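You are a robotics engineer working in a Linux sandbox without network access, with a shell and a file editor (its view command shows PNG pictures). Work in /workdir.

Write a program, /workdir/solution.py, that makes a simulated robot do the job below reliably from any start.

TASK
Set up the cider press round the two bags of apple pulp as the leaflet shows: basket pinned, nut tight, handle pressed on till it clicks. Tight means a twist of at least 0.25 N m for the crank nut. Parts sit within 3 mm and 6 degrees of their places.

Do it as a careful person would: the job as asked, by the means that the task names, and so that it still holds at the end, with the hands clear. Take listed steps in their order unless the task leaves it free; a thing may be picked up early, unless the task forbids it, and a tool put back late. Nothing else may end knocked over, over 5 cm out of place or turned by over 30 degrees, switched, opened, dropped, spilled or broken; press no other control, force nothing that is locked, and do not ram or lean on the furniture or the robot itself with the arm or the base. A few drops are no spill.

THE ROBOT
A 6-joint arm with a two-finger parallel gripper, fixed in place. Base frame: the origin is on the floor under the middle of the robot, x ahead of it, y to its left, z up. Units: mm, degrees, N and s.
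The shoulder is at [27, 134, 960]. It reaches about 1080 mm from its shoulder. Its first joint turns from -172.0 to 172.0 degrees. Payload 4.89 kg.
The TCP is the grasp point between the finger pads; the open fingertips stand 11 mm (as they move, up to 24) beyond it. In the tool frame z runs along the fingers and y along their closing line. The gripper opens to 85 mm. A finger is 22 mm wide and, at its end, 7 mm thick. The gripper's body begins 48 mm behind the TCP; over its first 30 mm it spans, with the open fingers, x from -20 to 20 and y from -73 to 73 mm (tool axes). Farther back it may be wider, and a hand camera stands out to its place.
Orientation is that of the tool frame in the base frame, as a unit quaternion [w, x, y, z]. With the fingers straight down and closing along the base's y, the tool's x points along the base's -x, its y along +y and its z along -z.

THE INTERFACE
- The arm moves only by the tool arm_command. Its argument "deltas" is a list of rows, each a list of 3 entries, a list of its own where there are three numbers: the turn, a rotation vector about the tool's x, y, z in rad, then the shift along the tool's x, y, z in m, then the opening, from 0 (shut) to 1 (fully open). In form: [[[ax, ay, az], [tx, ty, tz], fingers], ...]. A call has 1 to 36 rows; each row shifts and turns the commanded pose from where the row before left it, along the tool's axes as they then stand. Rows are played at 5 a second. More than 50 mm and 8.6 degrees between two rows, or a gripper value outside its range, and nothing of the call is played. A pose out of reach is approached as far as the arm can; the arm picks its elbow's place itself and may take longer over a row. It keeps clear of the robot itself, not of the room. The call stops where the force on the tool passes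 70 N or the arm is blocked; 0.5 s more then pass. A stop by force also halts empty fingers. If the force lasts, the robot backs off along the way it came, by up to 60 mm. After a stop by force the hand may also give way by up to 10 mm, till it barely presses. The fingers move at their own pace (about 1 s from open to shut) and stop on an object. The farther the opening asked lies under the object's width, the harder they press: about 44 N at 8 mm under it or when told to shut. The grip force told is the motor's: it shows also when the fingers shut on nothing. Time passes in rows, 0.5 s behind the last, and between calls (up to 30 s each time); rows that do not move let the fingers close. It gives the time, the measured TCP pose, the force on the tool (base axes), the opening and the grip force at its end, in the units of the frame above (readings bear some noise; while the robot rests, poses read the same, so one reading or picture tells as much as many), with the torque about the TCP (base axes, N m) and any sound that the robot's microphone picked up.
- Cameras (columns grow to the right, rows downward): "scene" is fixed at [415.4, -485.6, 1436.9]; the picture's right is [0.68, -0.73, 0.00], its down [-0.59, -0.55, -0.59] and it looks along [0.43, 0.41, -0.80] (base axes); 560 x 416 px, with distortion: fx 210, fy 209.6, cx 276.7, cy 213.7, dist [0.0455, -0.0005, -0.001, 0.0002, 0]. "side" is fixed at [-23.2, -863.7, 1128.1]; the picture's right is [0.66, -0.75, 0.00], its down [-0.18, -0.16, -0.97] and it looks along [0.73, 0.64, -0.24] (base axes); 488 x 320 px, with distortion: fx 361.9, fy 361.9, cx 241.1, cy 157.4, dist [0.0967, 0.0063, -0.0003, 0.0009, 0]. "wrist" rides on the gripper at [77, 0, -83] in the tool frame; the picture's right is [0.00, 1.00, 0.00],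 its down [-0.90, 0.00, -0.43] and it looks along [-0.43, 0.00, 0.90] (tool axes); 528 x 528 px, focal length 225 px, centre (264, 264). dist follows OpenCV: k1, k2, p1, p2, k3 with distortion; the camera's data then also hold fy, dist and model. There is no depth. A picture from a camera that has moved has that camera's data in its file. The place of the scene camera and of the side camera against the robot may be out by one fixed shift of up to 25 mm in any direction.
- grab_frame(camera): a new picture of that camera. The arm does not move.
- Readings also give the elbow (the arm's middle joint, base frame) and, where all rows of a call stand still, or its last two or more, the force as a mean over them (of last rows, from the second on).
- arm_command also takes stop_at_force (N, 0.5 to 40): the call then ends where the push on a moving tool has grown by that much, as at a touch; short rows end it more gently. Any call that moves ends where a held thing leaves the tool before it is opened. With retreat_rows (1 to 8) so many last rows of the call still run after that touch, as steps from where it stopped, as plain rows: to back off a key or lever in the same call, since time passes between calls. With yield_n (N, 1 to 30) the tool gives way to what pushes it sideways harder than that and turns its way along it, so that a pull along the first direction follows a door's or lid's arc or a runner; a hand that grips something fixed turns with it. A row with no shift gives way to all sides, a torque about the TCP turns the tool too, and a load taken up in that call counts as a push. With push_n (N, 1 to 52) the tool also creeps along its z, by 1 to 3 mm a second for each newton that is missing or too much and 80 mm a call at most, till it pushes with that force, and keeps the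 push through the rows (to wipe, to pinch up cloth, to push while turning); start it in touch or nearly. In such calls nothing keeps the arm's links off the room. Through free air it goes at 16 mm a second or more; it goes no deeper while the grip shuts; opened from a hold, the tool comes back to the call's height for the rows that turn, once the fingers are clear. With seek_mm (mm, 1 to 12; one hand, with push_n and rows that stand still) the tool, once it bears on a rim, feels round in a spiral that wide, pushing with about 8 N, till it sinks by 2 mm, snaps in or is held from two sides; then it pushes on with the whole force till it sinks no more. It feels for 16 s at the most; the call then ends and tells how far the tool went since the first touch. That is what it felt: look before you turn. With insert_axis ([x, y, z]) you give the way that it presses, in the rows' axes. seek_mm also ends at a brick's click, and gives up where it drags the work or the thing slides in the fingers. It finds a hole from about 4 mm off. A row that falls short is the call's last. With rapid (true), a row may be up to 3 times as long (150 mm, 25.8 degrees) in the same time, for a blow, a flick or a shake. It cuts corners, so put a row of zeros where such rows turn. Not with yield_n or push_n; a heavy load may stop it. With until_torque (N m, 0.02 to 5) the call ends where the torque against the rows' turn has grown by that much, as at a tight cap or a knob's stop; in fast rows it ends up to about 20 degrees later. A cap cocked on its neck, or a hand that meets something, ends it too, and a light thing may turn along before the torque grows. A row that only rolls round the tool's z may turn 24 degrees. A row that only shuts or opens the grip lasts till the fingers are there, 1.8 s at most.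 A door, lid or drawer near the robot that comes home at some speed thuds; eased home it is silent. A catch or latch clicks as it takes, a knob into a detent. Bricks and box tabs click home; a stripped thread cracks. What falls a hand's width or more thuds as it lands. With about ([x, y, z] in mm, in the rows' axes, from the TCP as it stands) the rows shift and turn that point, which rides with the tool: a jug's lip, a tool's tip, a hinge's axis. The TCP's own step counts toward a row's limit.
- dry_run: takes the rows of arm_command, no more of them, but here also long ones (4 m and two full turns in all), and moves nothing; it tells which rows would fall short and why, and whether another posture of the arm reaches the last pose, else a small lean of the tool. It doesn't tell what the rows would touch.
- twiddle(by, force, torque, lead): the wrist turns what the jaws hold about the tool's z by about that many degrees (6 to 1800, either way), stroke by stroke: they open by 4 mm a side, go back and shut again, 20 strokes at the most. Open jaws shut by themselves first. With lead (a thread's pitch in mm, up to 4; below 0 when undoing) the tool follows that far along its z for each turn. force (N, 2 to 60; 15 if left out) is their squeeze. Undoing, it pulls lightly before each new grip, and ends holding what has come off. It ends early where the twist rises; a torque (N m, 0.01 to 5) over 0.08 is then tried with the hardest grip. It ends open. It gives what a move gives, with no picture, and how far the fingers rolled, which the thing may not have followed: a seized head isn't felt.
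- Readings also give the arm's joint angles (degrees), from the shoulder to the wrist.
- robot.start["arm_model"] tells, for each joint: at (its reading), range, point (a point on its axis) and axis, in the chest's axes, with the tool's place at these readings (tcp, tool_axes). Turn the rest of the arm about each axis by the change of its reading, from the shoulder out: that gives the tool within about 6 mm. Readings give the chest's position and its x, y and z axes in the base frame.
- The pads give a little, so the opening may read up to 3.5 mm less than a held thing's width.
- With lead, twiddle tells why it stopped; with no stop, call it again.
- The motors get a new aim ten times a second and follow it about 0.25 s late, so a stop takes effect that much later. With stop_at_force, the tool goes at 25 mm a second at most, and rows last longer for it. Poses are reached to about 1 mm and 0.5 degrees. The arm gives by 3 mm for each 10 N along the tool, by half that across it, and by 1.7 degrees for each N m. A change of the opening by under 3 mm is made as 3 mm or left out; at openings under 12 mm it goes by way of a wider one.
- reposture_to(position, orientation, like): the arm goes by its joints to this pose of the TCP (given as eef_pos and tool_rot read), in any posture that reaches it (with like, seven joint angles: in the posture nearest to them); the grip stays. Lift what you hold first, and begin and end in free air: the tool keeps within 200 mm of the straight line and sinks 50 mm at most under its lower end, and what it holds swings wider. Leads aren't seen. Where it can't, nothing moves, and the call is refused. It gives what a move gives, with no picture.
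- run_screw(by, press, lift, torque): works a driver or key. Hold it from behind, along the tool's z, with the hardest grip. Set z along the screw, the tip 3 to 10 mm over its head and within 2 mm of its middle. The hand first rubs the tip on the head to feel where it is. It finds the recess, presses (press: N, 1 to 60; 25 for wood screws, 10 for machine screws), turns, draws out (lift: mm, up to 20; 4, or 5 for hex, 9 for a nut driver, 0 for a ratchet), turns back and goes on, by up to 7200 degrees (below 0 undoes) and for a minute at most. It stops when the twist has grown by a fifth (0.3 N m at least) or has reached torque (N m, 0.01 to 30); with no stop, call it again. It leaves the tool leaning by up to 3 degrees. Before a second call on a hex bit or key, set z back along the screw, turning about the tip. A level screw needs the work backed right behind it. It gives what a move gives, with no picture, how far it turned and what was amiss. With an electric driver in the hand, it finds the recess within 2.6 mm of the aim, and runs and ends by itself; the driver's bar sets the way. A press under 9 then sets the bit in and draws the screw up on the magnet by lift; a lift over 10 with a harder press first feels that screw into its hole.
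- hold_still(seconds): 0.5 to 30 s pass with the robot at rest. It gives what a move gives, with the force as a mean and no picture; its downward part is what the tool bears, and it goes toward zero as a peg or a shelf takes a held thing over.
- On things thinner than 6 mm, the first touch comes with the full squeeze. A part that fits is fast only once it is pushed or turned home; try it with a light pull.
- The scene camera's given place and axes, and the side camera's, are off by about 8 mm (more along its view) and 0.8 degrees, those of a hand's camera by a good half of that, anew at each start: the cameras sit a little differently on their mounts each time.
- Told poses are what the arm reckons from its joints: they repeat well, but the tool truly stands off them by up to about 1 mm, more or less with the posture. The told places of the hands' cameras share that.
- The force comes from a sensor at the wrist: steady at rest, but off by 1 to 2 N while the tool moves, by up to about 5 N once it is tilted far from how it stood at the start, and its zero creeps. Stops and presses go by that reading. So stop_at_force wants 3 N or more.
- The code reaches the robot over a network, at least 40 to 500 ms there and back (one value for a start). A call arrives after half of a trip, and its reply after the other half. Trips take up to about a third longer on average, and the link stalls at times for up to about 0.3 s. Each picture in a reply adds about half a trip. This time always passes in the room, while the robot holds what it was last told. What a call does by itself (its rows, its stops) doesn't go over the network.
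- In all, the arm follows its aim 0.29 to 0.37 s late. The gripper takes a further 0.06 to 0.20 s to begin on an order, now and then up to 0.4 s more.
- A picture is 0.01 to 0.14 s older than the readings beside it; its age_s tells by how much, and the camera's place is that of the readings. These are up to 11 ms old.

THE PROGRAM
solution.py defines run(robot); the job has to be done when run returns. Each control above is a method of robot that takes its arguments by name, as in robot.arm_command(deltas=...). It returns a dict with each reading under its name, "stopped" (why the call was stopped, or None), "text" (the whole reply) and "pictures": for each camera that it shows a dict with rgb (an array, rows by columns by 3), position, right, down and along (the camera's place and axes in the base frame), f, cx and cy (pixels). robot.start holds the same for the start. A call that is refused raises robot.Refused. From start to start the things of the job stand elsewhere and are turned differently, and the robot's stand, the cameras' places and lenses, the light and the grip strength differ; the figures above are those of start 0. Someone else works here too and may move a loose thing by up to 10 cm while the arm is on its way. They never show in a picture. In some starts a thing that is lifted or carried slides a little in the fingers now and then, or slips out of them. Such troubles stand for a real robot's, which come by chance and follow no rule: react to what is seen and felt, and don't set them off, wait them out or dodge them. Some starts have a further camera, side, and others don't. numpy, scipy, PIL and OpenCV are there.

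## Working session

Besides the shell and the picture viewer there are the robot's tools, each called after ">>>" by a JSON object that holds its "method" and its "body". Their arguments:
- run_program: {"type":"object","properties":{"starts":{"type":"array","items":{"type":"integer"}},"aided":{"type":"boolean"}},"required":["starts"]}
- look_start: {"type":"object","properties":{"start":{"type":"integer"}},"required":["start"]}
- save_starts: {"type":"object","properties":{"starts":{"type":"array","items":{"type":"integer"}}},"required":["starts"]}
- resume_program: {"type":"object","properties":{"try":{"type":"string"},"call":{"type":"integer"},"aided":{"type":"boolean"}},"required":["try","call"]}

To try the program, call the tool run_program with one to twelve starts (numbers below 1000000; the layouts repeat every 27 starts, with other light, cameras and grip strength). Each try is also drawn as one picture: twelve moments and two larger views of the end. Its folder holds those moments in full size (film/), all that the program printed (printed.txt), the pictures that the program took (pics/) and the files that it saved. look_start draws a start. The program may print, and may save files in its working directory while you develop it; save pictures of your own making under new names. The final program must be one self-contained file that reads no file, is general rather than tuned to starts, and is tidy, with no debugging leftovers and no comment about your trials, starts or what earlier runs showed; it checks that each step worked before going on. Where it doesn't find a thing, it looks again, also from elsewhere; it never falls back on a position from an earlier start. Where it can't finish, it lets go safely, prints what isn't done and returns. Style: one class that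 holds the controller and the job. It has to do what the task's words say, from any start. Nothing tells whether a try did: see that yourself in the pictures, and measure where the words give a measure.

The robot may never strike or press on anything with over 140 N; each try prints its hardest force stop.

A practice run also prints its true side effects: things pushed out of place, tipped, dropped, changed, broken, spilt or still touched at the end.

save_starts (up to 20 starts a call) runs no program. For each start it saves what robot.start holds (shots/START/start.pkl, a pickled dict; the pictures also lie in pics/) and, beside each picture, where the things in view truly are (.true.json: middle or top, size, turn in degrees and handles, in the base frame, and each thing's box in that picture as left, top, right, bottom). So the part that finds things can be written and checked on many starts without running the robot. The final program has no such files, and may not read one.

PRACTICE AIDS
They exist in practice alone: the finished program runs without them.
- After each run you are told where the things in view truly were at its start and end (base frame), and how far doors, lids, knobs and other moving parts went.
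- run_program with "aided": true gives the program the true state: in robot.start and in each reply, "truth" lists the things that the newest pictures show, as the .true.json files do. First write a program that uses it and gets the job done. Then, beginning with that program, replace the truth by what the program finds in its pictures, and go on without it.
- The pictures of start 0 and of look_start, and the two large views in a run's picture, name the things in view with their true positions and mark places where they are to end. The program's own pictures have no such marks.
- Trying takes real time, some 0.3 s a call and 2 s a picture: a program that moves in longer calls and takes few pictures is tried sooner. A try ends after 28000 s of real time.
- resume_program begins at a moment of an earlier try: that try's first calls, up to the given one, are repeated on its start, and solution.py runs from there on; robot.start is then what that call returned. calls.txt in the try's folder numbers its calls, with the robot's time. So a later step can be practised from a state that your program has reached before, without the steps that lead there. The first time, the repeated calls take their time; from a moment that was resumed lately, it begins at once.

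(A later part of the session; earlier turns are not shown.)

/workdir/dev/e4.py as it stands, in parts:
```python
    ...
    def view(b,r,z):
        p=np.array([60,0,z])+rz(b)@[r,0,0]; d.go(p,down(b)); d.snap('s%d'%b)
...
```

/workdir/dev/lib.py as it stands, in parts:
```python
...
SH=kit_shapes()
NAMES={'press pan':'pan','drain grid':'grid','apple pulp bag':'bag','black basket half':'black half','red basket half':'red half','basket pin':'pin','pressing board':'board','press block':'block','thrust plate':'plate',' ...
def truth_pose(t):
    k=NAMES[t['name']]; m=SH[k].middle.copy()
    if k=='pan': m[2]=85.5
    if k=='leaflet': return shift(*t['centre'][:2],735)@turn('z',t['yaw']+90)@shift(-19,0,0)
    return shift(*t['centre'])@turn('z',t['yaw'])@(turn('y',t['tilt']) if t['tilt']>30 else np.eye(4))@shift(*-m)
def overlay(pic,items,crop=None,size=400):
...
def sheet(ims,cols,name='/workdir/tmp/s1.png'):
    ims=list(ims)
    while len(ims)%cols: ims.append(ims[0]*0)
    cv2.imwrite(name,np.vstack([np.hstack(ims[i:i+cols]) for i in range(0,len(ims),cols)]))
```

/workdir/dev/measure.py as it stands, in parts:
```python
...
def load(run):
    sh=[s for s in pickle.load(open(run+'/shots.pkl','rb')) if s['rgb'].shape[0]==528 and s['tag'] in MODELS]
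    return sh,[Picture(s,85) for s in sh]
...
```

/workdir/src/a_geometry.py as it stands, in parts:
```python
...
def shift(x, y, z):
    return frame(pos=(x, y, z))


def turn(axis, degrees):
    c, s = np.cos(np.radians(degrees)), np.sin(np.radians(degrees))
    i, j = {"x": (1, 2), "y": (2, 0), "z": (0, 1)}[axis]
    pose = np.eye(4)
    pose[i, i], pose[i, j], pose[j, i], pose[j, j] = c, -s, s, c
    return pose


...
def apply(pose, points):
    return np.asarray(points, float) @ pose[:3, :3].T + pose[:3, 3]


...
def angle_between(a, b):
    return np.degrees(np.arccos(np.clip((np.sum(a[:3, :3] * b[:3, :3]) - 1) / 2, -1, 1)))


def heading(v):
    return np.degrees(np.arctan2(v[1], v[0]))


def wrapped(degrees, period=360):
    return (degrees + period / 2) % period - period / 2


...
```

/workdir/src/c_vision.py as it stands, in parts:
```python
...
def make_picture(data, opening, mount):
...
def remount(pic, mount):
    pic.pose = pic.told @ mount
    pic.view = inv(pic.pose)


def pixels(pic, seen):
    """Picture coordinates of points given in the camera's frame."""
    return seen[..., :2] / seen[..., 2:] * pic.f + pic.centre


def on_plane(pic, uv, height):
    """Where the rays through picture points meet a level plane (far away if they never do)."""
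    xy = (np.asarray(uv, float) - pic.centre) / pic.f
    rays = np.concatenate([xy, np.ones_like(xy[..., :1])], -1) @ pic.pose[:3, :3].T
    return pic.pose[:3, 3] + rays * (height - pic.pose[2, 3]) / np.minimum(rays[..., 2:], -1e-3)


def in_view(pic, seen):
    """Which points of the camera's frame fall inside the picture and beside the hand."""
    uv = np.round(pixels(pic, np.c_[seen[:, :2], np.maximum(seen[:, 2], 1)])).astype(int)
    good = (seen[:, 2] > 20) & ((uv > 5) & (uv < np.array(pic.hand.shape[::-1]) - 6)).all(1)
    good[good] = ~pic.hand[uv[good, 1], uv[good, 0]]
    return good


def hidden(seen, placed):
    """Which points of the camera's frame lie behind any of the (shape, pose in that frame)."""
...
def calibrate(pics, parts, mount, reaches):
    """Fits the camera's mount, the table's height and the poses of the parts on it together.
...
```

View /workdir/tmp/s1.png

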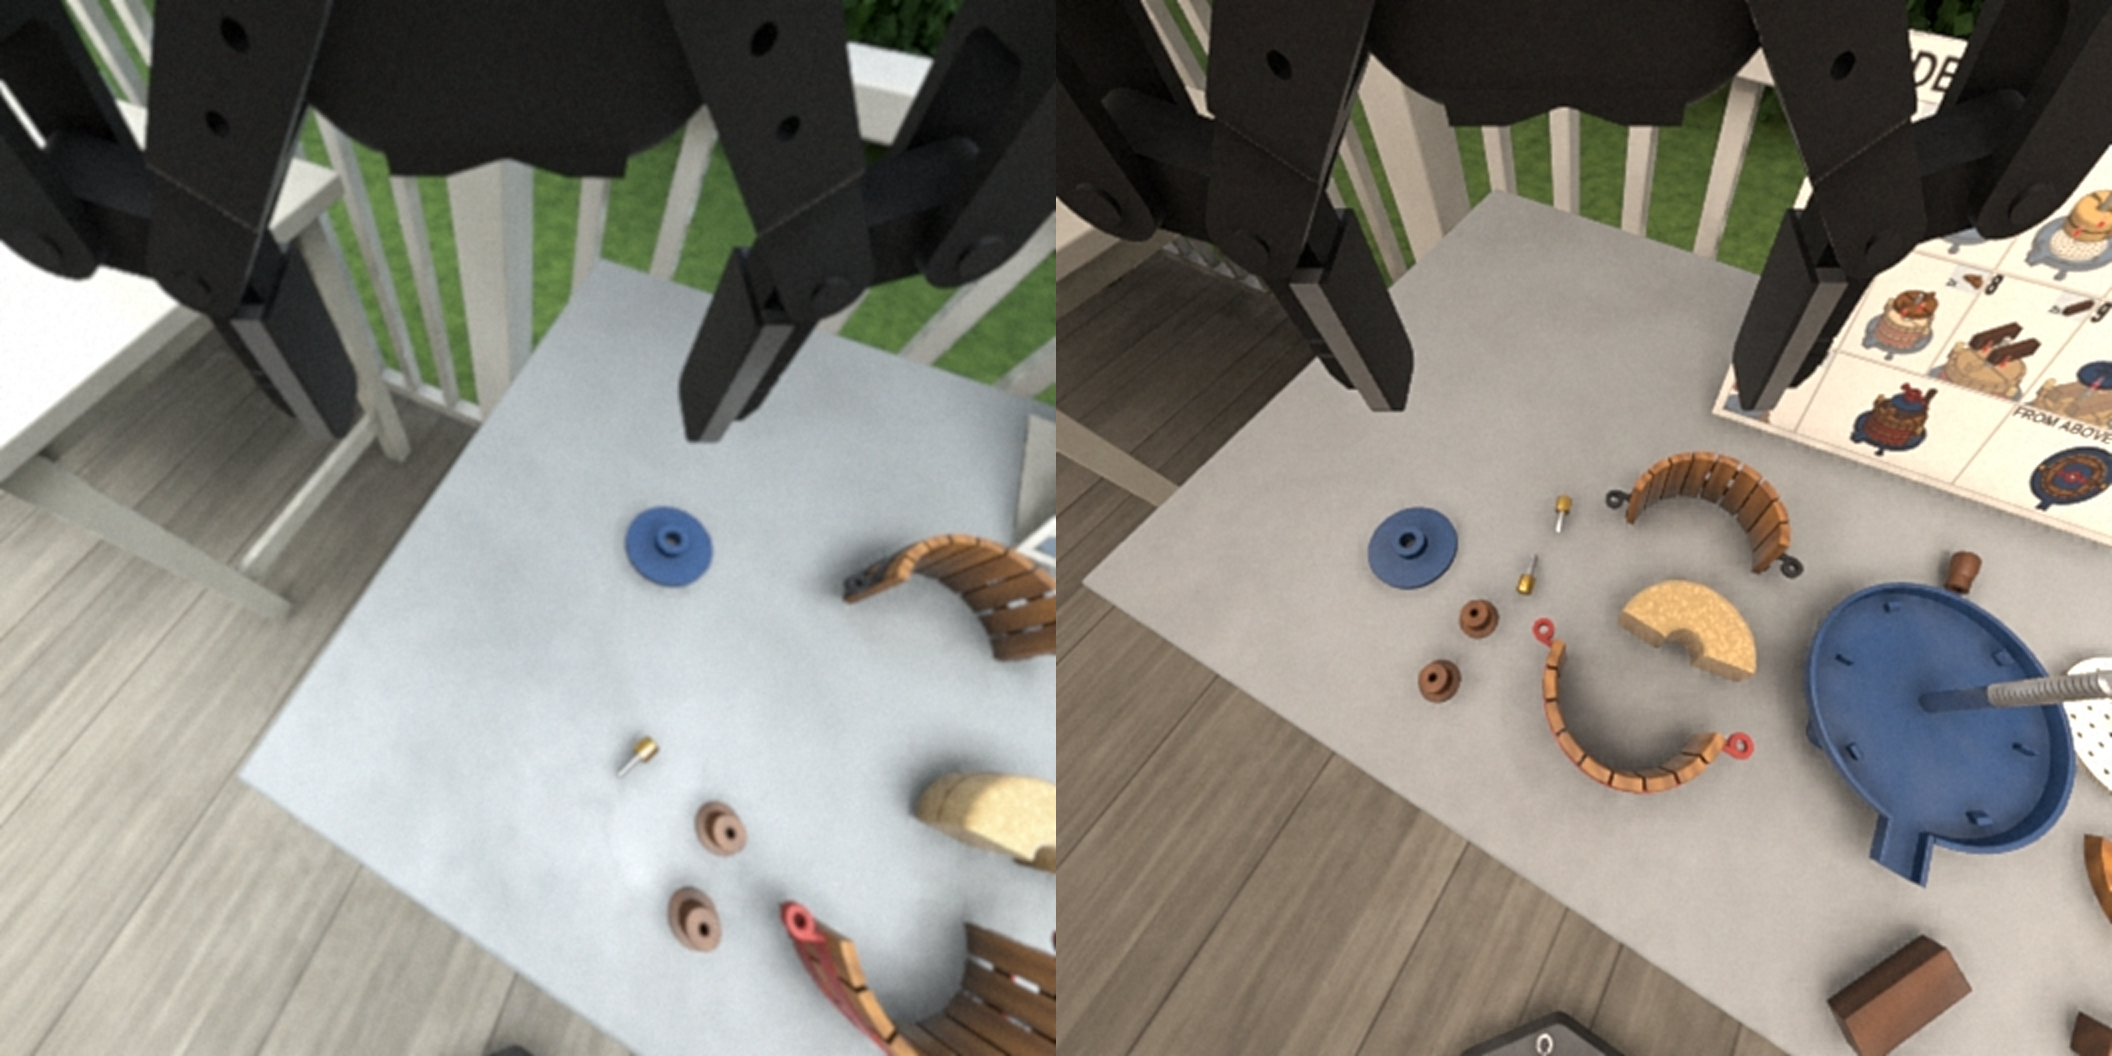

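```bash
cd /workdir && cat > src/d_search.py <<'E'
# ---------------------------------------------------------------- finding things

def ramp(x, low, high):
    return np.clip((x - low) / (high - low), 0, 1)


def paint(pic, table, spot):
    """Notes how well each pixel matches each paint, taking the table round the spot as grey."""
    logs = np.log(pic.soft + 6)
    ground = on_plane(pic, np.stack(np.meshgrid(*[np.arange(n) for n in logs.shape[1::-1]]), -1)[::4, ::4], table)
    distance = np.where(pic.hand[::4, ::4], np.inf, np.linalg.norm(ground[..., :2] - spot[:2], axis=2))
    sample = logs[::4, ::4][distance <= max(300, np.quantile(distance, 0.1))]
    chroma = sample - sample[:, 1:2]
    plain = np.abs(chroma - np.median(chroma, 0)).max(1)
    red, green, blue = np.moveaxis(logs - np.median(sample[plain <= np.quantile(plain, 0.4)], 0), -1, 0)
    a, b, light = red - green, blue - green, green
    scarlet = ramp(a + b, 0.17, 0.32)
    warm = ramp(a - b, 0.1, 0.22) * (1 - scarlet)
    pic.paints = {
        "blue": ramp(b - a, 0.15, 0.3), "red": scarlet, "black": ramp(-light, 0.3, 0.7) * (1 - scarlet),
        "white": ramp(light, 0.03, 0.15) * ramp(a - b, 0.35, 0.25), "pulp": warm * ramp(a, 0.36, 0.26) * ramp(a, 0, 0.05),
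        "gold": warm * ramp(a + b, 0, -0.08), "wood": warm * ramp(a, 0.08, 0.16),
        "brown": warm * ramp(a, 0.05, 0.12) * ramp(1.6 * a + b, -0.08, 0.02)}


def lying(shape, tilt):
    """The pose in which a shape, tilted so, rests on the level 0 with its middle over the origin."""
    x, y, _ = apply(tilt, shape.middle)
    return shift(-x, -y, -apply(tilt, shape.vertices)[:, 2].min()) @ tilt


def shadow(points, eye, level):
    """Where points appear on a level plane, seen from the eye."""
    return eye[:2] + (points[..., :2] - eye[:2]) * (eye[2] - level) / np.maximum(eye[2] - points[..., 2:], 1)


def suspects(pic, shape, rests, table, scene, most):
    """(score, pose) of the places on the table where the picture shows the shape's outline in its paints."""
    cell, eye = float(np.clip(shape.radius / 22, 1.5, 7)), pic.pose[:3, 3]
    n = int(min(1.5 * (eye[2] - table), 650) / cell)
    corner = eye[:2] - n * cell
    xs, ys = np.meshgrid(*[(c + np.arange(2 * n) * cell).astype(np.float32) for c in corner])
    seen = [xs * r[0] + ys * r[1] + np.float32(table * r[2] + r[3]) for r in pic.view[:3].astype(np.float32)]
    u, v = (seen[k] / np.maximum(seen[2], 1) * np.float32(pic.f) + np.float32(pic.centre[k]) for k in (0, 1))
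    own = np.max([pic.paints[p] for p in shape.paints], 0) - 0.5
    own[pic.hand] = 0
    for other, pose in scene:
        own[cover(pic, other, pose)] = -0.25
    own = cv2.remap(own.astype(np.float32), u, v, cv2.INTER_LINEAR)
    size = int(shape.radius / cell) | 1
    patch = cv2.blur(np.maximum(own, 0), (size, size)) - cv2.blur(np.maximum(own, 0), (2 * size + 1, 2 * size + 1))
    rows, columns = np.nonzero((patch > 0.012) & (patch == cv2.dilate(patch, np.ones((size + 4, size + 4), np.uint8))))
    found = []
    for k in np.argsort(-patch[rows, columns])[:most]:
        spot = corner + np.array([columns[k], rows[k]]) * cell
        found.append(max((best_outline(own, corner, cell, eye, shape, shift(*spot, table) @ turn("z", yaw) @ rest, table)
                          for rest, yaws in rests for yaw in yaws), key=lambda f: f[0]))
    return [f for f in found if f[0] > 0.25]


def best_outline(own, corner, cell, eye, shape, pose, table):
    """Slides the shape's outline about the pose over a top view of its paints; gives score and pose."""
    height = apply(pose, shape.middle)[2]
    share = (height - table) / (eye[2] - table)
    pose = shift(*(eye[:2] - apply(pose, shape.middle)[:2]) * share, 0) @ pose
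    points = np.vstack(list(shape.paints.values()))
    cells = np.round((shadow(apply(pose, points), eye, table) - corner) / cell).astype(int)
    low = cells.min(0) - 4
    width, depth = cells.max(0) + 5 - low
    play = int(0.7 * shape.radius / cell)
    if max(width, depth) > 300:
        return 0, pose
    inside = np.zeros((depth, width), np.uint8)
    inside[cells[:, 1] - low[1], cells[:, 0] - low[0]] = 1
    inside = cv2.morphologyEx(inside, cv2.MORPH_CLOSE, np.ones((5, 5), np.uint8))
    ring = cv2.dilate(inside, np.ones((7, 7), np.uint8)) - inside
    window = cv2.warpAffine(own, np.array([[1.0, 0, play - low[0]], [0, 1, play - low[1]]]), (width + 2 * play, depth + 2 * play))
    _, score, _, at = cv2.minMaxLoc(cv2.matchTemplate(window, (inside / inside.sum() - ring / ring.sum()).astype(np.float32), cv2.TM_CCORR))
    return score, shift(*(np.array(at) - play) * cell * (1 - share), 0) @ pose


def cover(pic, shape, pose):
    """The pixels that a shape takes up."""
    mask = np.zeros(pic.hand.shape, np.uint8)
    corners = apply(pic.view @ pose, shape.vertices)[shape.faces]
    facing = np.sum(shape.normals @ (pic.view @ pose)[:3, :3].T * corners[:, 0], 1) < 0
    for triangle in np.round(pixels(pic, corners[facing & (corners[:, :, 2].min(1) > 10)])).astype(np.int32):
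        cv2.fillConvexPoly(mask, triangle, 1)
    return mask > 0


def paint_match(pics, shape, pose, scene):
    """How well the pictures show the shape's paints where they should; the worst paint counts most."""
    shares = []
    for name, points in shape.paints.items():
        values = []
        for pic in pics:
            seen = apply(pic.view @ pose, points[::len(points) // 150 + 1])
            seen = seen[in_view(pic, seen)]
            seen = seen[~hidden(seen, [(s, pic.view @ p) for s, p in [(shape, pose), *scene]])]
            u, v = np.round(pixels(pic, seen)).astype(int).T
            values += list(pic.paints[name][v, u])
        if len(values) > 4:
            shares.append(np.mean(values))
    return float(np.sqrt(np.mean(shares) * np.min(shares))) if shares else 0.0
E
cat > dev/t_search.py <<'E'
exec(open('/workdir/dev/lib.py').read())
YAWS=lambda k:[0] if k in('grid','plate','stand') else range(0,180 if k=='block' else 360,15)
def rests(k):
    S=SH[k]
    if k in('pin','handle'): return [(lying(S,turn('y',90 if k=='pin' else 85)),YAWS(k))]
    return [(lying(S,np.eye(4)),YAWS(k))]
for s in map(int,sys.argv[1:]):
    sh=pickle.load(open(f'runs/008_start{s}/shots.pkl','rb')); pics=[make_picture(x,85,np.eye(4)) for x in sh]
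    th={(t['name'],tuple(t['centre'])):t for x in sh for t in x['truth']}
    pan=[truth_pose(t) for t in th.values() if t['name']=='press pan'][0]
    t0=time.time()
    for pic in pics[:3]:
        paint(pic,735,on_plane(pic,[264,240],735))
        for tab in (600,660,700,735,780,840):
            f=suspects(pic,SH['pan'],rests('pan'),tab,[],2)
            if f: sc,P=max(f,key=lambda f:f[0]); print(s,tab,'%.2f'%sc,P[:3,3]-pan[:3,3],round(wrapped(heading(P[:,0])-heading(pan[:,0]))))
        print()
    print(time.time()-t0)
E
python3 dev/t_search.py 27 28 31
```

```text
27 600 0.30 [ 252.12  435.45 -167.5 ] 0
27 660 0.26 [ 111.3   459.31 -107.5 ] -165

27 600 0.45 [  98.95  -33.16 -167.5 ] -30
27 660 0.49 [  59.2   -19.89 -107.5 ] -30
27 700 0.60 [ 26.35  -9.68 -67.5 ] 60
27 735 0.79 [  5.37  -8.57 -32.5 ] 0
27 780 0.81 [-8.04  9.72 12.5 ] 0
27 840 0.61 [-23.44  39.18  72.5 ] 0

27 600 0.44 [  79.6    58.95 -167.5 ] 105
27 660 0.47 [  49.88   34.33 -107.5 ] 120
27 700 0.53 [ 32.37  15.03 -67.5 ] 135
27 735 0.72 [ 31.31  13.03 -32.5 ] 45
27 780 0.91 [-10.77  -9.04  12.5 ] 0
27 840 0.69 [-75.48 -41.    72.5 ] -165

0.761927604675293
28 600 0.29 [-251.28  541.27 -167.5 ] 44
28 660 0.48 [  19.86   27.52 -107.5 ] 179
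28 700 0.52 [ 17.49  14.37 -67.5 ] 89
28 735 0.76 [ 13.75  -1.74 -32.5 ] -1
28 780 0.86 [ -4.2  -13.06  12.5 ] -1
28 840 0.64 [-45.51 -30.78  72.5 ] 119

28 600 0.47 [  22.22  107.88 -167.5 ] 149
28 660 0.48 [  22.61   61.15 -107.5 ] 164
28 700 0.49 [  9.39  23.04 -67.5 ] -16
28 735 0.51 [  9.05  -2.38 -32.5 ] -16
28 780 0.48 [  1.57 -37.04  12.5 ] -1
28 840 0.39 [-21.29 -89.18  72.5 ] 59


0.4542105197906494
31 600 0.44 [  -7.34  123.23 -167.5 ] -164
31 660 0.48 [ -13.41   29.53 -107.5 ] 106
31 700 0.52 [ 28.59  34.05 -67.5 ] -104
31 735 0.75 [ 10.12  21.82 -32.5 ] 1
31 780 0.85 [-1.3 -1.8 12.5] 1
31 840 0.63 [-19.65 -52.47  72.5 ] -164



0.2983841896057129
```

```bash
cd /workdir && cat > dev/t_search.py <<'E'
exec(open('/workdir/dev/lib.py').read())
YAWS=lambda k:[0] if k in('grid','plate','stand') else range(0,180 if k=='block' else 360,15)
COUNT={'bag':2,'board':2,'block':2,'pin':2,'stand':2}
def rests(k):
    S=SH[k]
    if k in('pin','handle'): return [(lying(S,turn('y',90 if k=='pin' else 85)),YAWS(k))]
    return [(np.eye(4),YAWS(k))]
OUT={}
for s in map(int,sys.argv[1:]):
    sh=pickle.load(open(f'runs/008_start{s}/shots.pkl','rb')); pics=[make_picture(x,85,np.eye(4)) for x in sh]
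    th=list({(t['name'],tuple(t['centre'])):t for x in sh for t in x['truth']}.values())
    t0=time.time(); G=[]
    for pic in pics[:3]:
        paint(pic,735,on_plane(pic,[264,240],735))
        for tab in range(600,900,20): G+=[(*f,pic) for f in suspects(pic,SH['pan'],rests('pan'),tab,[],2)]
    sc,P,pic=max(G,key=lambda f:f[0])
    pan=SimpleNamespace(kind='pan',shape=SH['pan'],pose=P); tab=P[2,3]
    tp=[truth_pose(t) for t in th if t['name']=='press pan'][0]
    print('==',s,'%.2f'%sc,P[:3,3]-tp[:3,3],round(wrapped(heading(P[:,0])-heading(tp[:,0]))),'%.1fs'%(time.time()-t0))
    mount,rise=calibrate(pics[3:],[pan],np.eye(4),(16,16,12,12,8,8,6,6,4,4,3,3,2)); tab+=rise
    for p in pics: remount(p,mount); paint(p,tab,pan.pose[:3,3])
    print('cal',mount[:3,3],np.degrees(Rotation.from_matrix(mount[:3,:3]).as_rotvec()),pan.pose[:3,3]-tp[:3,3],fit(pics[3:],pan.shape,pan.pose,ON_TABLE)[1:],'%.1fs'%(time.time()-t0))
    things=[pan]; use=pics[3:8]
    for k in list(SH)[2:]:
        S=SH[k]; scene=[(p.shape,p.pose) for p in things]; n=COUNT.get(k,1)
        G=sorted((g for pic in use for g in suspects(pic,S,rests(k),tab,scene,6)),key=lambda g:-g[0]); tried=[]; res=[]
        for sc,P in G:
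            if len(res)>=n+4: break
            if any(np.linalg.norm(apply(P,S.middle)-apply(Q,S.middle))<.4*S.radius and angle_between(P,Q)<40 for Q in tried): continue
            tried.append(P)
            P,q,m=fit(use,S,P,ON_TABLE,scene,(6,6,4,3,2,2)); c=paint_match(use,S,P,scene)
            e=min([(np.linalg.norm(apply(P,S.middle)-t['centre']),abs(wrapped(heading(P[:,0 if k not in('pin','handle') else 2])-t['yaw'],180 if k=='block' else 360))) for t in th if NAMES[t['name']]==k] or [(0,0)])
            res.append((q*c,sc,q,c,P,e))
        res.sort(key=lambda r:-r[0]); took=0; line=''
        for mer,sc,q,c,P,e in res:
            free=all(np.linalg.norm(apply(P,S.middle)-apply(t.pose,t.shape.middle))>S.radius*.6 for t in things if t.kind==k)
            if took<n and free: things.append(SimpleNamespace(kind=k,shape=S,pose=P)); took+=1; line+=' [%.2f %.2f %.2f e%.1f %.0f]'%(sc,q,c,*e)
            elif free: line+=' (%.2f %.2f %.2f)'%(sc,q,c)
        print('%-10s'%k,line)
    mount,rise=calibrate(pics[3:],[t for t in things if t.kind not in('stand','pin','handle')],mount,(3,2,2)); 
    print('cal',mount[:3,3],np.degrees(Rotation.from_matrix(mount[:3,:3]).as_rotvec()),pan.pose[:3,3]-tp[:3,3],'%.1fs'%(time.time()-t0))
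    OUT[s]=(mount,[(t.kind,t.pose) for t in things])
pickle.dump(OUT,open('tmp/found%s.pkl'%sys.argv[1],'wb'))
E
export OMP_NUM_THREADS=1 OPENBLAS_NUM_THREADS=1; python3 dev/t_search.py 27 28 29 30 > tmp/o1 2>&1 & python3 dev/t_search.py 31 32 33 34 35 > tmp/o2 2>&1; wait; cat tmp/o1 tmp/o2
```

```text
== 27 0.93 [-7.82 -6.16  5.5 ] 0 2.9s
cal [-3.76 -3.87  3.05] [-0.26  0.17 -0.54] [-0.49 -0.2  -3.96] (0.461361139677697, 5739) 3.9s
black half  [0.81 0.40 0.77 e4.5 1] (0.43 0.17 0.33) (0.42 0.18 0.24) (0.46 0.07 0.15) (0.45 0.05 0.00)
red half    [0.42 0.33 0.64 e4.8 4] (0.46 0.07 0.00) (0.40 0.09 0.00) (0.40 0.11 0.00) (0.39 0.05 0.00)
grid        [0.79 0.54 0.68 e4.7 81] (0.55 0.12 0.63) (0.37 0.10 0.70) (0.36 0.07 0.71) (0.43 0.04 0.78)
bag         [0.90 0.47 0.88 e4.8 3] [0.84 0.40 0.82 e5.1 3] (0.78 0.26 0.50) (0.42 0.21 0.39) (0.41 0.17 0.44) (0.34 0.26 0.26)
board       [0.91 0.61 0.86 e4.8 0] [0.89 0.62 0.81 e4.7 0] (0.48 0.26 0.47) (0.43 0.22 0.52) (0.54 0.15 0.36) (0.46 0.11 0.33)
plate       [0.92 0.56 0.82 e4.5 103]
nut         [0.87 0.54 0.88 e4.1 0] (0.34 0.12 0.24) (0.34 0.13 0.21)
block       [0.78 0.62 0.74 e4.8 0] [0.84 0.57 0.67 e5.2 1] (0.68 0.28 0.63) (0.54 0.29 0.49) (0.61 0.24 0.52) (0.62 0.29 0.39)
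stand       [0.74 0.41 0.71 e0.0 0] [0.77 0.38 0.68 e0.0 0] (0.49 0.24 0.48) (0.56 0.22 0.51) (0.41 0.15 0.37) (0.42 0.11 0.22)
handle      [0.79 0.59 0.62 e5.0 180] (0.60 0.30 0.48) (0.58 0.19 0.41) (0.59 0.19 0.41) (0.57 0.20 0.38)
pin         [0.54 0.45 0.82 e817.7 3] [0.78 0.57 0.62 e5.1 88] (0.76 0.39 0.59) (0.59 0.40 0.51) (0.59 0.24 0.69) (0.63 0.17 0.40)
cal [-3.68 -1.35  1.68] [-0.01  0.15 -0.56] [-0.5  -0.24 -1.32] 12.3s
== 28 0.90 [ -4.68 -11.89   5.5 ] -1 1.0s
cal [0.8  1.96 4.56] [0.03 0.33 0.03] [ 0.64 -2.01  0.36] (0.5661195358186998, 6484) 1.9s
black half  [0.79 0.60 0.84 e2.2 0] (0.55 0.16 0.31) (0.54 0.13 0.27) (0.42 0.09 0.22) (0.43 0.10 0.01)
red half    [0.58 0.63 0.71 e1.3 0] (0.39 0.22 0.15) (0.44 0.10 0.00) (0.41 0.10 0.00) (0.39 0.10 0.00)
grid        [0.70 0.74 0.80 e2.0 58] (0.46 0.17 0.88) (0.47 0.18 0.79) (0.44 0.21 0.65) (0.43 0.04 0.85)
bag         [0.90 0.52 0.91 e2.0 3] [0.91 0.44 0.88 e2.5 1] (0.70 0.28 0.53) (0.50 0.24 0.42) (0.48 0.26 0.24) (0.40 0.19 0.31)
board       [0.90 0.74 0.91 e1.4 1] [0.89 0.70 0.93 e1.8 0] (0.61 0.34 0.53) (0.53 0.25 0.39) (0.44 0.14 0.33) (0.52 0.11 0.36)
plate       [0.93 0.71 0.90 e1.5 18] (0.40 0.22 0.47)
nut         [0.82 0.73 0.90 e3.2 0] (0.28 0.20 0.29)
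block       [0.79 0.75 0.75 e1.0 0] [0.90 0.71 0.73 e1.8 0] (0.60 0.42 0.57) (0.60 0.35 0.62) (0.73 0.37 0.53) (0.68 0.35 0.33)
stand       [0.82 0.47 0.70 e0.0 0] [0.85 0.45 0.72 e0.0 0] (0.61 0.30 0.62) (0.54 0.29 0.53) (0.52 0.26 0.38) (0.46 0.20 0.27)
handle      [0.87 0.75 0.77 e1.3 180] (0.56 0.33 0.44) (0.57 0.28 0.51) (0.57 0.30 0.39) (0.57 0.21 0.28)
pin         [0.83 0.75 0.89 e1.3 93] [0.80 0.63 0.86 e1.6 88] (0.86 0.40 0.85) (0.53 0.28 0.70) (0.59 0.36 0.30) (0.56 0.16 0.51)
cal [0.67 1.5  4.21] [-0.03  0.33  0.05] [ 0.6  -2.1   0.68] 8.4s
== 29 0.89 [ 0.65 12.67  5.5 ] 0 1.5s
cal [-3.29  0.59  6.25] [-0.02  0.07 -0.43] [ 1.43  0.63 -0.63] (0.5169621863594047, 6309) 2.3s
black half  [0.74 0.59 0.73 e2.0 0] (0.51 0.14 0.36) (0.48 0.10 0.24) (0.49 0.08 0.00) (0.44 0.07 0.00)
red half    [0.42 0.18 0.16 e518.3 72] (0.50 0.08 0.00) (0.43 0.13 0.00) (0.41 0.10 0.00) (0.39 0.14 0.00)
grid        [0.89 0.66 0.81 e1.9 39] (0.50 0.16 0.89) (0.41 0.14 0.68) (0.43 0.12 0.52) (0.40 0.03 0.87)
bag         [0.90 0.57 0.98 e1.8 2] [0.91 0.44 0.91 e2.0 0] (0.37 0.26 0.47) (0.50 0.26 0.43) (0.36 0.21 0.29) (0.39 0.19 0.26)
board       [0.92 0.76 0.92 e2.2 1] [0.86 0.75 0.91 e1.8 0] (0.53 0.23 0.35) (0.55 0.13 0.36) (0.49 0.10 0.38) (0.43 0.10 0.35)
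plate       [0.93 0.62 0.87 e2.4 35] (0.50 0.22 0.44)
nut         [0.82 0.60 0.92 e2.6 0] (0.42 0.17 0.26)
block       [0.88 0.75 0.81 e1.8 0] [0.85 0.72 0.71 e1.7 0] (0.56 0.27 0.65) (0.72 0.32 0.51) (0.56 0.19 0.65) (0.65 0.22 0.31)
stand       [0.81 0.42 0.73 e0.0 0] [0.81 0.40 0.71 e0.0 0] (0.62 0.27 0.65) (0.59 0.27 0.55) (0.48 0.20 0.29) (0.52 0.21 0.25)
handle      [0.85 0.73 0.74 e2.1 180] (0.49 0.29 0.86) (0.49 0.25 0.31) (0.62 0.18 0.41) (0.58 0.23 0.29)
pin         [0.85 0.70 0.86 e2.2 90] [0.86 0.57 0.87 e2.3 92] (0.83 0.44 0.79) (0.87 0.36 0.82) (0.53 0.20 0.55) (0.58 0.13 0.34)
cal [-3.23  0.8   6.12] [ 0.04  0.07 -0.44] [ 1.35  0.72 -0.39] 8.7s
== 30 0.88 [  0.83   3.66 -14.5 ] 6 1.8s
cal [ -3.49  -0.91 -16.39] [ 0.26  0.29 -0.41] [-0.67 -0.21 -0.15] (0.5548942481802553, 6606) 2.8s
black half  [0.75 0.60 0.80 e0.8 0] (0.55 0.07 0.11) (0.45 0.06 0.08) (0.48 0.11 0.00) (0.47 0.05 0.00)
red half    [0.54 0.07 0.00 e273.2 19] (0.44 0.06 0.00) (0.44 0.10 0.00) (0.39 0.07 0.00)
grid        [0.48 0.54 0.80 e0.8 169] (0.58 0.21 0.75) (0.43 0.17 0.79) (0.43 0.15 0.86) (0.37 0.14 0.80)
bag         [0.63 0.54 0.82 e2.1 2] [0.92 0.40 0.79 e1.2 1] (0.55 0.23 0.48) (0.50 0.25 0.45) (0.59 0.23 0.36) (0.55 0.20 0.38)
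board       [0.91 0.75 0.87 e1.2 0] [0.53 0.24 0.55 e474.2 128] (0.56 0.24 0.44) (0.65 0.28 0.38) (0.51 0.17 0.46) (0.55 0.16 0.46)
plate       [0.90 0.64 0.83 e0.8 161]
nut         [0.86 0.67 0.94 e0.3 0] (0.29 0.16 0.26) (0.33 0.18 0.22) (0.29 0.17 0.16)
block       [0.82 0.71 0.81 e1.3 1] [0.79 0.72 0.75 e1.0 0] (0.69 0.28 0.59) (0.68 0.29 0.52) (0.54 0.19 0.70) (0.56 0.28 0.43)
stand       [0.82 0.45 0.73 e0.0 0] [0.81 0.43 0.72 e0.0 0] (0.44 0.22 0.86) (0.62 0.24 0.52) (0.38 0.20 0.40) (0.41 0.14 0.21)
handle      [0.87 0.71 0.75 e0.9 180] (0.57 0.26 0.72) (0.60 0.30 0.44) (0.57 0.24 0.44) (0.57 0.17 0.29)
pin         [0.85 0.71 0.81 e1.4 90] [0.86 0.62 0.83 e1.3 90] (0.81 0.46 0.81) (0.59 0.23 0.92) (0.59 0.26 0.38) (0.57 0.17 0.49)
cal [ -3.38  -0.85 -16.62] [ 0.28  0.26 -0.41] [-0.78 -0.27  0.27] 10.0s
== 31 0.89 [-0.46 -0.35  5.5 ] 1 0.8s
cal [-1.98 -7.4   0.54] [ 0.32 -0.31  0.3 ] [-0.65 -0.63 -0.94] (0.5286299932093999, 6599) 2.0s
black half  [0.78 0.54 0.77 e1.5 0] (0.47 0.09 0.10) (0.49 0.09 0.02) (0.51 0.09 0.02) (0.45 0.08 0.00)
red half    [0.70 0.55 0.76 e1.4 0] (0.39 0.11 0.09) (0.53 0.09 0.00) (0.40 0.08 0.00) (0.39 0.09 0.00)
grid        [0.89 0.72 0.80 e1.5 48] (0.45 0.15 0.84) (0.41 0.13 0.77) (0.36 0.11 0.80) (0.40 0.08 0.98)
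bag         [0.89 0.53 0.89 e2.6 4] [0.89 0.43 0.89 e1.8 1] (0.50 0.24 0.46) (0.61 0.17 0.43) (0.40 0.23 0.30) (0.37 0.08 0.23)
board       [0.87 0.74 0.91 e1.8 0] [0.89 0.72 0.88 e1.8 0] (0.47 0.28 0.60) (0.56 0.29 0.56) (0.47 0.28 0.45) (0.43 0.16 0.43)
plate       [0.93 0.63 0.85 e1.7 33]
nut         [0.84 0.59 0.89 e1.7 0] (0.30 0.19 0.30) (0.30 0.14 0.24) (0.31 0.16 0.18)
block       [0.85 0.69 0.82 e1.8 0] [0.77 0.62 0.77 e2.2 0] (0.71 0.37 0.67) (0.59 0.26 0.60) (0.42 0.22 0.41) (0.40 0.17 0.31)
stand       [0.81 0.47 0.74 e0.0 0] [0.83 0.45 0.75 e0.0 0] (0.37 0.28 0.60) (0.61 0.29 0.59) (0.35 0.20 0.36) (0.41 0.10 0.18)
handle      [0.87 0.69 0.77 e1.7 180] (0.58 0.23 0.44) (0.55 0.19 0.45) (0.61 0.21 0.39)
pin         [0.86 0.70 0.86 e2.2 93] [0.85 0.50 0.87 e23.4 85] (0.79 0.51 0.76) (0.56 0.38 0.70) (0.53 0.22 0.54) (0.52 0.19 0.51)
cal [-1.95 -7.78  0.24] [ 0.29 -0.31  0.28] [-0.74 -0.73 -0.43] 8.8s
== 32 0.79 [-3.9   4.22  5.5 ] 6 1.3s
cal [-1.59 -2.34  8.57] [ 0.23  0.24 -0.39] [0.05 0.07 0.3 ] (0.5682519573152338, 5732) 2.1s
black half  [0.78 0.63 0.84 e0.8 0] (0.50 0.14 0.33) (0.44 0.17 0.22) (0.61 0.10 0.27) (0.44 0.10 0.00)
red half    [0.43 0.27 0.16 e521.7 58] (0.48 0.14 0.08) (0.60 0.11 0.00) (0.46 0.11 0.00) (0.45 0.17 0.00)
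grid        [0.85 0.70 0.78 e0.8 85] (0.41 0.17 0.83) (0.47 0.16 0.77) (0.45 0.13 0.90) (0.46 0.06 0.46)
bag         [0.81 0.49 0.89 e1.9 1] [0.85 0.47 0.85 e2.4 4] (0.40 0.33 0.41) (0.61 0.26 0.41) (0.40 0.26 0.32) (0.36 0.12 0.24)
board       [0.94 0.77 0.93 e1.3 0] [0.94 0.68 0.93 e1.0 0] (0.48 0.30 0.50) (0.47 0.15 0.35) (0.48 0.12 0.39) (0.54 0.12 0.36)
plate       [0.94 0.72 0.89 e0.7 144]
nut         [0.85 0.70 0.95 e0.4 0] (0.28 0.25 0.30) (0.38 0.23 0.26) (0.41 0.21 0.27) (0.28 0.18 0.23)
block       [0.89 0.71 0.76 e1.2 0] [0.87 0.68 0.77 e1.5 0] (0.71 0.41 0.68) (0.54 0.21 0.62) (0.62 0.15 0.38) (0.59 0.16 0.28)
stand       [0.85 0.48 0.76 e0.0 0] [0.84 0.47 0.73 e0.0 0] (0.62 0.25 0.64) (0.39 0.19 0.39) (0.36 0.19 0.37) (0.48 0.16 0.22)
handle      [0.89 0.69 0.80 e0.8 180] (0.54 0.24 0.42) (0.52 0.26 0.35) (0.52 0.21 0.37) (0.65 0.23 0.33)
pin         [0.85 0.70 0.87 e1.1 93] [0.86 0.48 0.83 e23.6 90] (0.84 0.49 0.80) (0.56 0.28 0.86) (0.57 0.27 0.35) (0.56 0.10 0.22)
cal [-1.55 -3.1   8.89] [ 0.17  0.22 -0.38] [-0.01  0.1   0.08] 8.4s
== 33 0.91 [ -1.32   7.55 -14.5 ] 0 1.7s
cal [-3.73  5.45 -2.5 ] [-0.04  0.06  0.13] [-0.39  1.07 -0.73] (0.5496094506310141, 6569) 2.8s
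black half  [0.80 0.41 0.74 e1.5 1] (0.44 0.15 0.40) (0.46 0.05 0.00) (0.44 0.16 0.00) (0.44 0.09 0.00)
red half    [0.43 0.13 0.00 e297.7 139] (0.40 0.08 0.00) (0.40 0.11 0.00) (0.37 0.07 0.00) (0.36 0.07 0.00)
grid        [0.84 0.70 0.73 e1.3 136] (0.54 0.17 0.71) (0.42 0.20 0.59) (0.40 0.17 0.68) (0.40 0.18 0.61)
bag         [0.88 0.50 0.88 e1.8 1] [0.91 0.44 0.85 e1.8 1] (0.69 0.31 0.49) (0.37 0.24 0.30) (0.39 0.23 0.21) (0.45 0.17 0.17)
board       [0.63 0.76 0.87 e1.6 0] [0.94 0.71 0.89 e1.6 0] (0.59 0.33 0.38) (0.52 0.14 0.64) (0.56 0.17 0.35) (0.43 0.25 0.17)
plate       [0.91 0.65 0.85 e1.5 142] (0.55 0.25 0.75)
nut         [0.83 0.66 0.93 e0.9 0] (0.29 0.24 0.31)
block       [0.84 0.72 0.82 e1.4 0] [0.80 0.70 0.68 e1.4 0] (0.72 0.31 0.50) (0.47 0.25 0.53) (0.55 0.20 0.61) (0.69 0.27 0.32)
stand       [0.85 0.45 0.74 e0.0 0] [0.84 0.42 0.73 e0.0 0] (0.35 0.29 0.75) (0.64 0.30 0.60) (0.50 0.27 0.47) (0.50 0.31 0.38)
handle      [0.87 0.81 0.86 e1.7 179] (0.59 0.34 0.43) (0.57 0.26 0.54) (0.59 0.25 0.41) (0.57 0.21 0.29)
pin         [0.79 0.39 0.71 e23.2 88] [0.55 0.26 0.97 e1171.6 150] (0.56 0.36 0.30) (0.71 0.16 0.67) (0.57 0.24 0.43) (0.56 0.21 0.48)
cal [-3.7   5.72 -2.83] [-0.01  0.05  0.1 ] [-0.46  1.08 -0.19] 9.5s
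== 34 0.85 [ -0.52   3.06 -14.5 ] -11 1.2s
cal [-1.91 -0.14  1.07] [-0.09  0.2  -0.21] [-0.21 -0.29 -1.07] (0.5199443345133282, 5621) 2.1s
black half  [0.82 0.55 0.78 e2.1 0] (0.46 0.10 0.19) (0.46 0.09 0.20) (0.46 0.08 0.11) (0.49 0.09 0.00)
red half    [0.45 0.20 0.51 e5.2 13] (0.48 0.11 0.00) (0.45 0.07 0.00) (0.43 0.08 0.00) (0.41 0.07 0.00)
grid        [0.82 0.69 0.75 e2.0 42] (0.41 0.12 0.91) (0.42 0.17 0.60) (0.46 0.13 0.78) (0.42 0.10 0.79)
bag         [0.86 0.52 0.86 e2.7 3] [0.81 0.47 0.90 e2.5 3] (0.36 0.41 0.54) (0.46 0.27 0.59) (0.69 0.19 0.45) (0.32 0.10 0.20)
board       [0.93 0.70 0.90 e1.9 0] [0.91 0.69 0.86 e1.9 0] (0.51 0.29 0.62) (0.42 0.32 0.49) (0.52 0.14 0.43) (0.52 0.13 0.32)
plate       [0.93 0.62 0.87 e1.9 128]
nut         [0.84 0.59 0.89 e1.4 0] (0.31 0.22 0.28) (0.35 0.20 0.29) (0.26 0.22 0.20) (0.33 0.13 0.25)
block       [0.85 0.73 0.67 e1.9 0] [0.85 0.69 0.67 e2.1 0] (0.67 0.41 0.61) (0.41 0.28 0.70) (0.58 0.25 0.61) (0.40 0.16 0.33)
stand       [0.80 0.45 0.76 e0.0 0] [0.81 0.45 0.72 e0.0 0] (0.60 0.20 0.62) (0.31 0.26 0.45) (0.30 0.22 0.44) (0.41 0.14 0.26)
handle      [0.88 0.62 0.72 e1.8 179] (0.58 0.27 0.59) (0.55 0.25 0.60) (0.60 0.19 0.44) (0.54 0.22 0.32)
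pin         [0.84 0.60 0.79 e2.3 88] [0.78 0.61 0.75 e2.4 92] (0.77 0.46 0.73) (0.75 0.42 0.75) (0.54 0.21 0.41) (0.52 0.14 0.40)
cal [-1.9   0.46  0.4 ] [-0.02  0.19 -0.23] [-0.26 -0.36  0.19] 8.5s
== 35 0.90 [-8.77  0.34  5.5 ] 0 2.0s
cal [-3.26  2.45  4.35] [-0.29  0.08 -0.27] [ 0.26 -0.31 -1.2 ] (0.5709011243790263, 5748) 2.8s
black half  [0.73 0.49 0.81 e2.1 1] (0.48 0.14 0.37) (0.53 0.17 0.26) (0.47 0.13 0.07) (0.44 0.06 0.00)
red half    [0.47 0.60 0.70 e1.7 0] (0.47 0.14 0.00) (0.44 0.08 0.00) (0.43 0.16 0.00) (0.36 0.13 0.00)
grid        [0.83 0.77 0.67 e1.7 111] (0.54 0.18 0.70) (0.37 0.22 0.57) (0.39 0.12 0.78) (0.56 0.04 0.29)
bag         [0.91 0.59 0.91 e2.5 2] [0.86 0.47 0.83 e3.4 3] (0.35 0.37 0.43) (0.69 0.24 0.48) (0.35 0.35 0.25) (0.41 0.24 0.34)
board       [0.89 0.76 0.87 e2.0 0] [0.87 0.73 0.85 e2.1 0] (0.48 0.27 0.54) (0.41 0.18 0.44) (0.55 0.19 0.42) (0.58 0.17 0.41)
plate       [0.94 0.76 0.88 e1.8 176]
nut         [0.82 0.67 0.89 e1.7 0] (0.29 0.21 0.22)
block       [0.89 0.82 0.88 e1.9 0] [0.88 0.79 0.89 e2.1 0] (0.72 0.39 0.57) (0.49 0.35 0.49) (0.66 0.36 0.37) (0.46 0.21 0.61)
stand       [0.83 0.47 0.74 e0.0 0] [0.84 0.46 0.70 e0.0 0] (0.64 0.28 0.59) (0.37 0.26 0.49) (0.42 0.24 0.37) (0.34 0.20 0.30)
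handle      [0.87 0.78 0.78 e2.0 180] (0.60 0.32 0.60) (0.53 0.34 0.45) (0.54 0.26 0.49) (0.61 0.24 0.44)
pin         [0.82 0.72 0.86 e2.5 87] [0.86 0.71 0.84 e2.5 88] (0.85 0.51 0.83) (0.67 0.40 0.93) (0.64 0.34 0.42) (0.63 0.32 0.40)
cal [-3.19  3.62  3.48] [-0.18  0.07 -0.3 ] [ 0.25 -0.31  0.25] 9.6s
```

```bash
cd /workdir && cat > tmp/v.py <<'E'
exec(open('/workdir/dev/lib.py').read())
sh=pickle.load(open('runs/007_start9/shots.pkl','rb'))
pics=[make_picture(x,85,np.eye(4)) for x in sh[12:]]
th=list({(t['name'],tuple(t['centre'])):t for x in sh[18:] for t in x['truth']}.values())
parts=[SimpleNamespace(kind=NAMES[t['name']],shape=SH[NAMES[t['name']]],pose=truth_pose(t),t=t) for t in sh[-1]['truth'] if t['name'] in NAMES]
use=[p for p in parts if p.kind in('pan','grid','board','block','plate','nut')]
mount,rise=calibrate(pics[-8:],use,np.eye(4),(8,8,6,6,4,4,3,3,2,2,2,2)); print(mount,rise)
pickle.dump(mount,open('tmp/m9.pkl','wb'))
for p in pics: remount(p,mount)
bp=pics[6:14]
t=min([t for t in sh[20]['truth'] if t['name']=='apple pulp bag'],key=lambda t:np.linalg.norm(np.array(t['centre'])-sh[20]['p']))
P=truth_pose(t); Q,q,n=fit(bp,SH['bag'],P,ON_TABLE); print(t,q,(inv(P)@Q)[:3,3],heading((inv(P)@Q)[:,0]))
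sheet([overlay(p,[(SH['bag'],P)],0,480) for p in bp],4)
E
python3 tmp/v.py
```

```text
[[ 1.   -0.02 -0.01  2.76]
 [ 0.02  1.   -0.    0.6 ]
 [ 0.01  0.    1.    1.15]
 [ 0.    0.    0.    1.  ]] 0.3013102798593648
{'name': 'apple pulp bag', 'centre': [540.0, -502.0, 761.0], 'size': [113.0, 54.0, 52.0], 'yaw': 67.0, 'tilt': 0, 'foot_top_z': [735.0, 787.0]} 0.37829825787544924 [-0.06  0.08 -0.07] 0.32386377526778276
```

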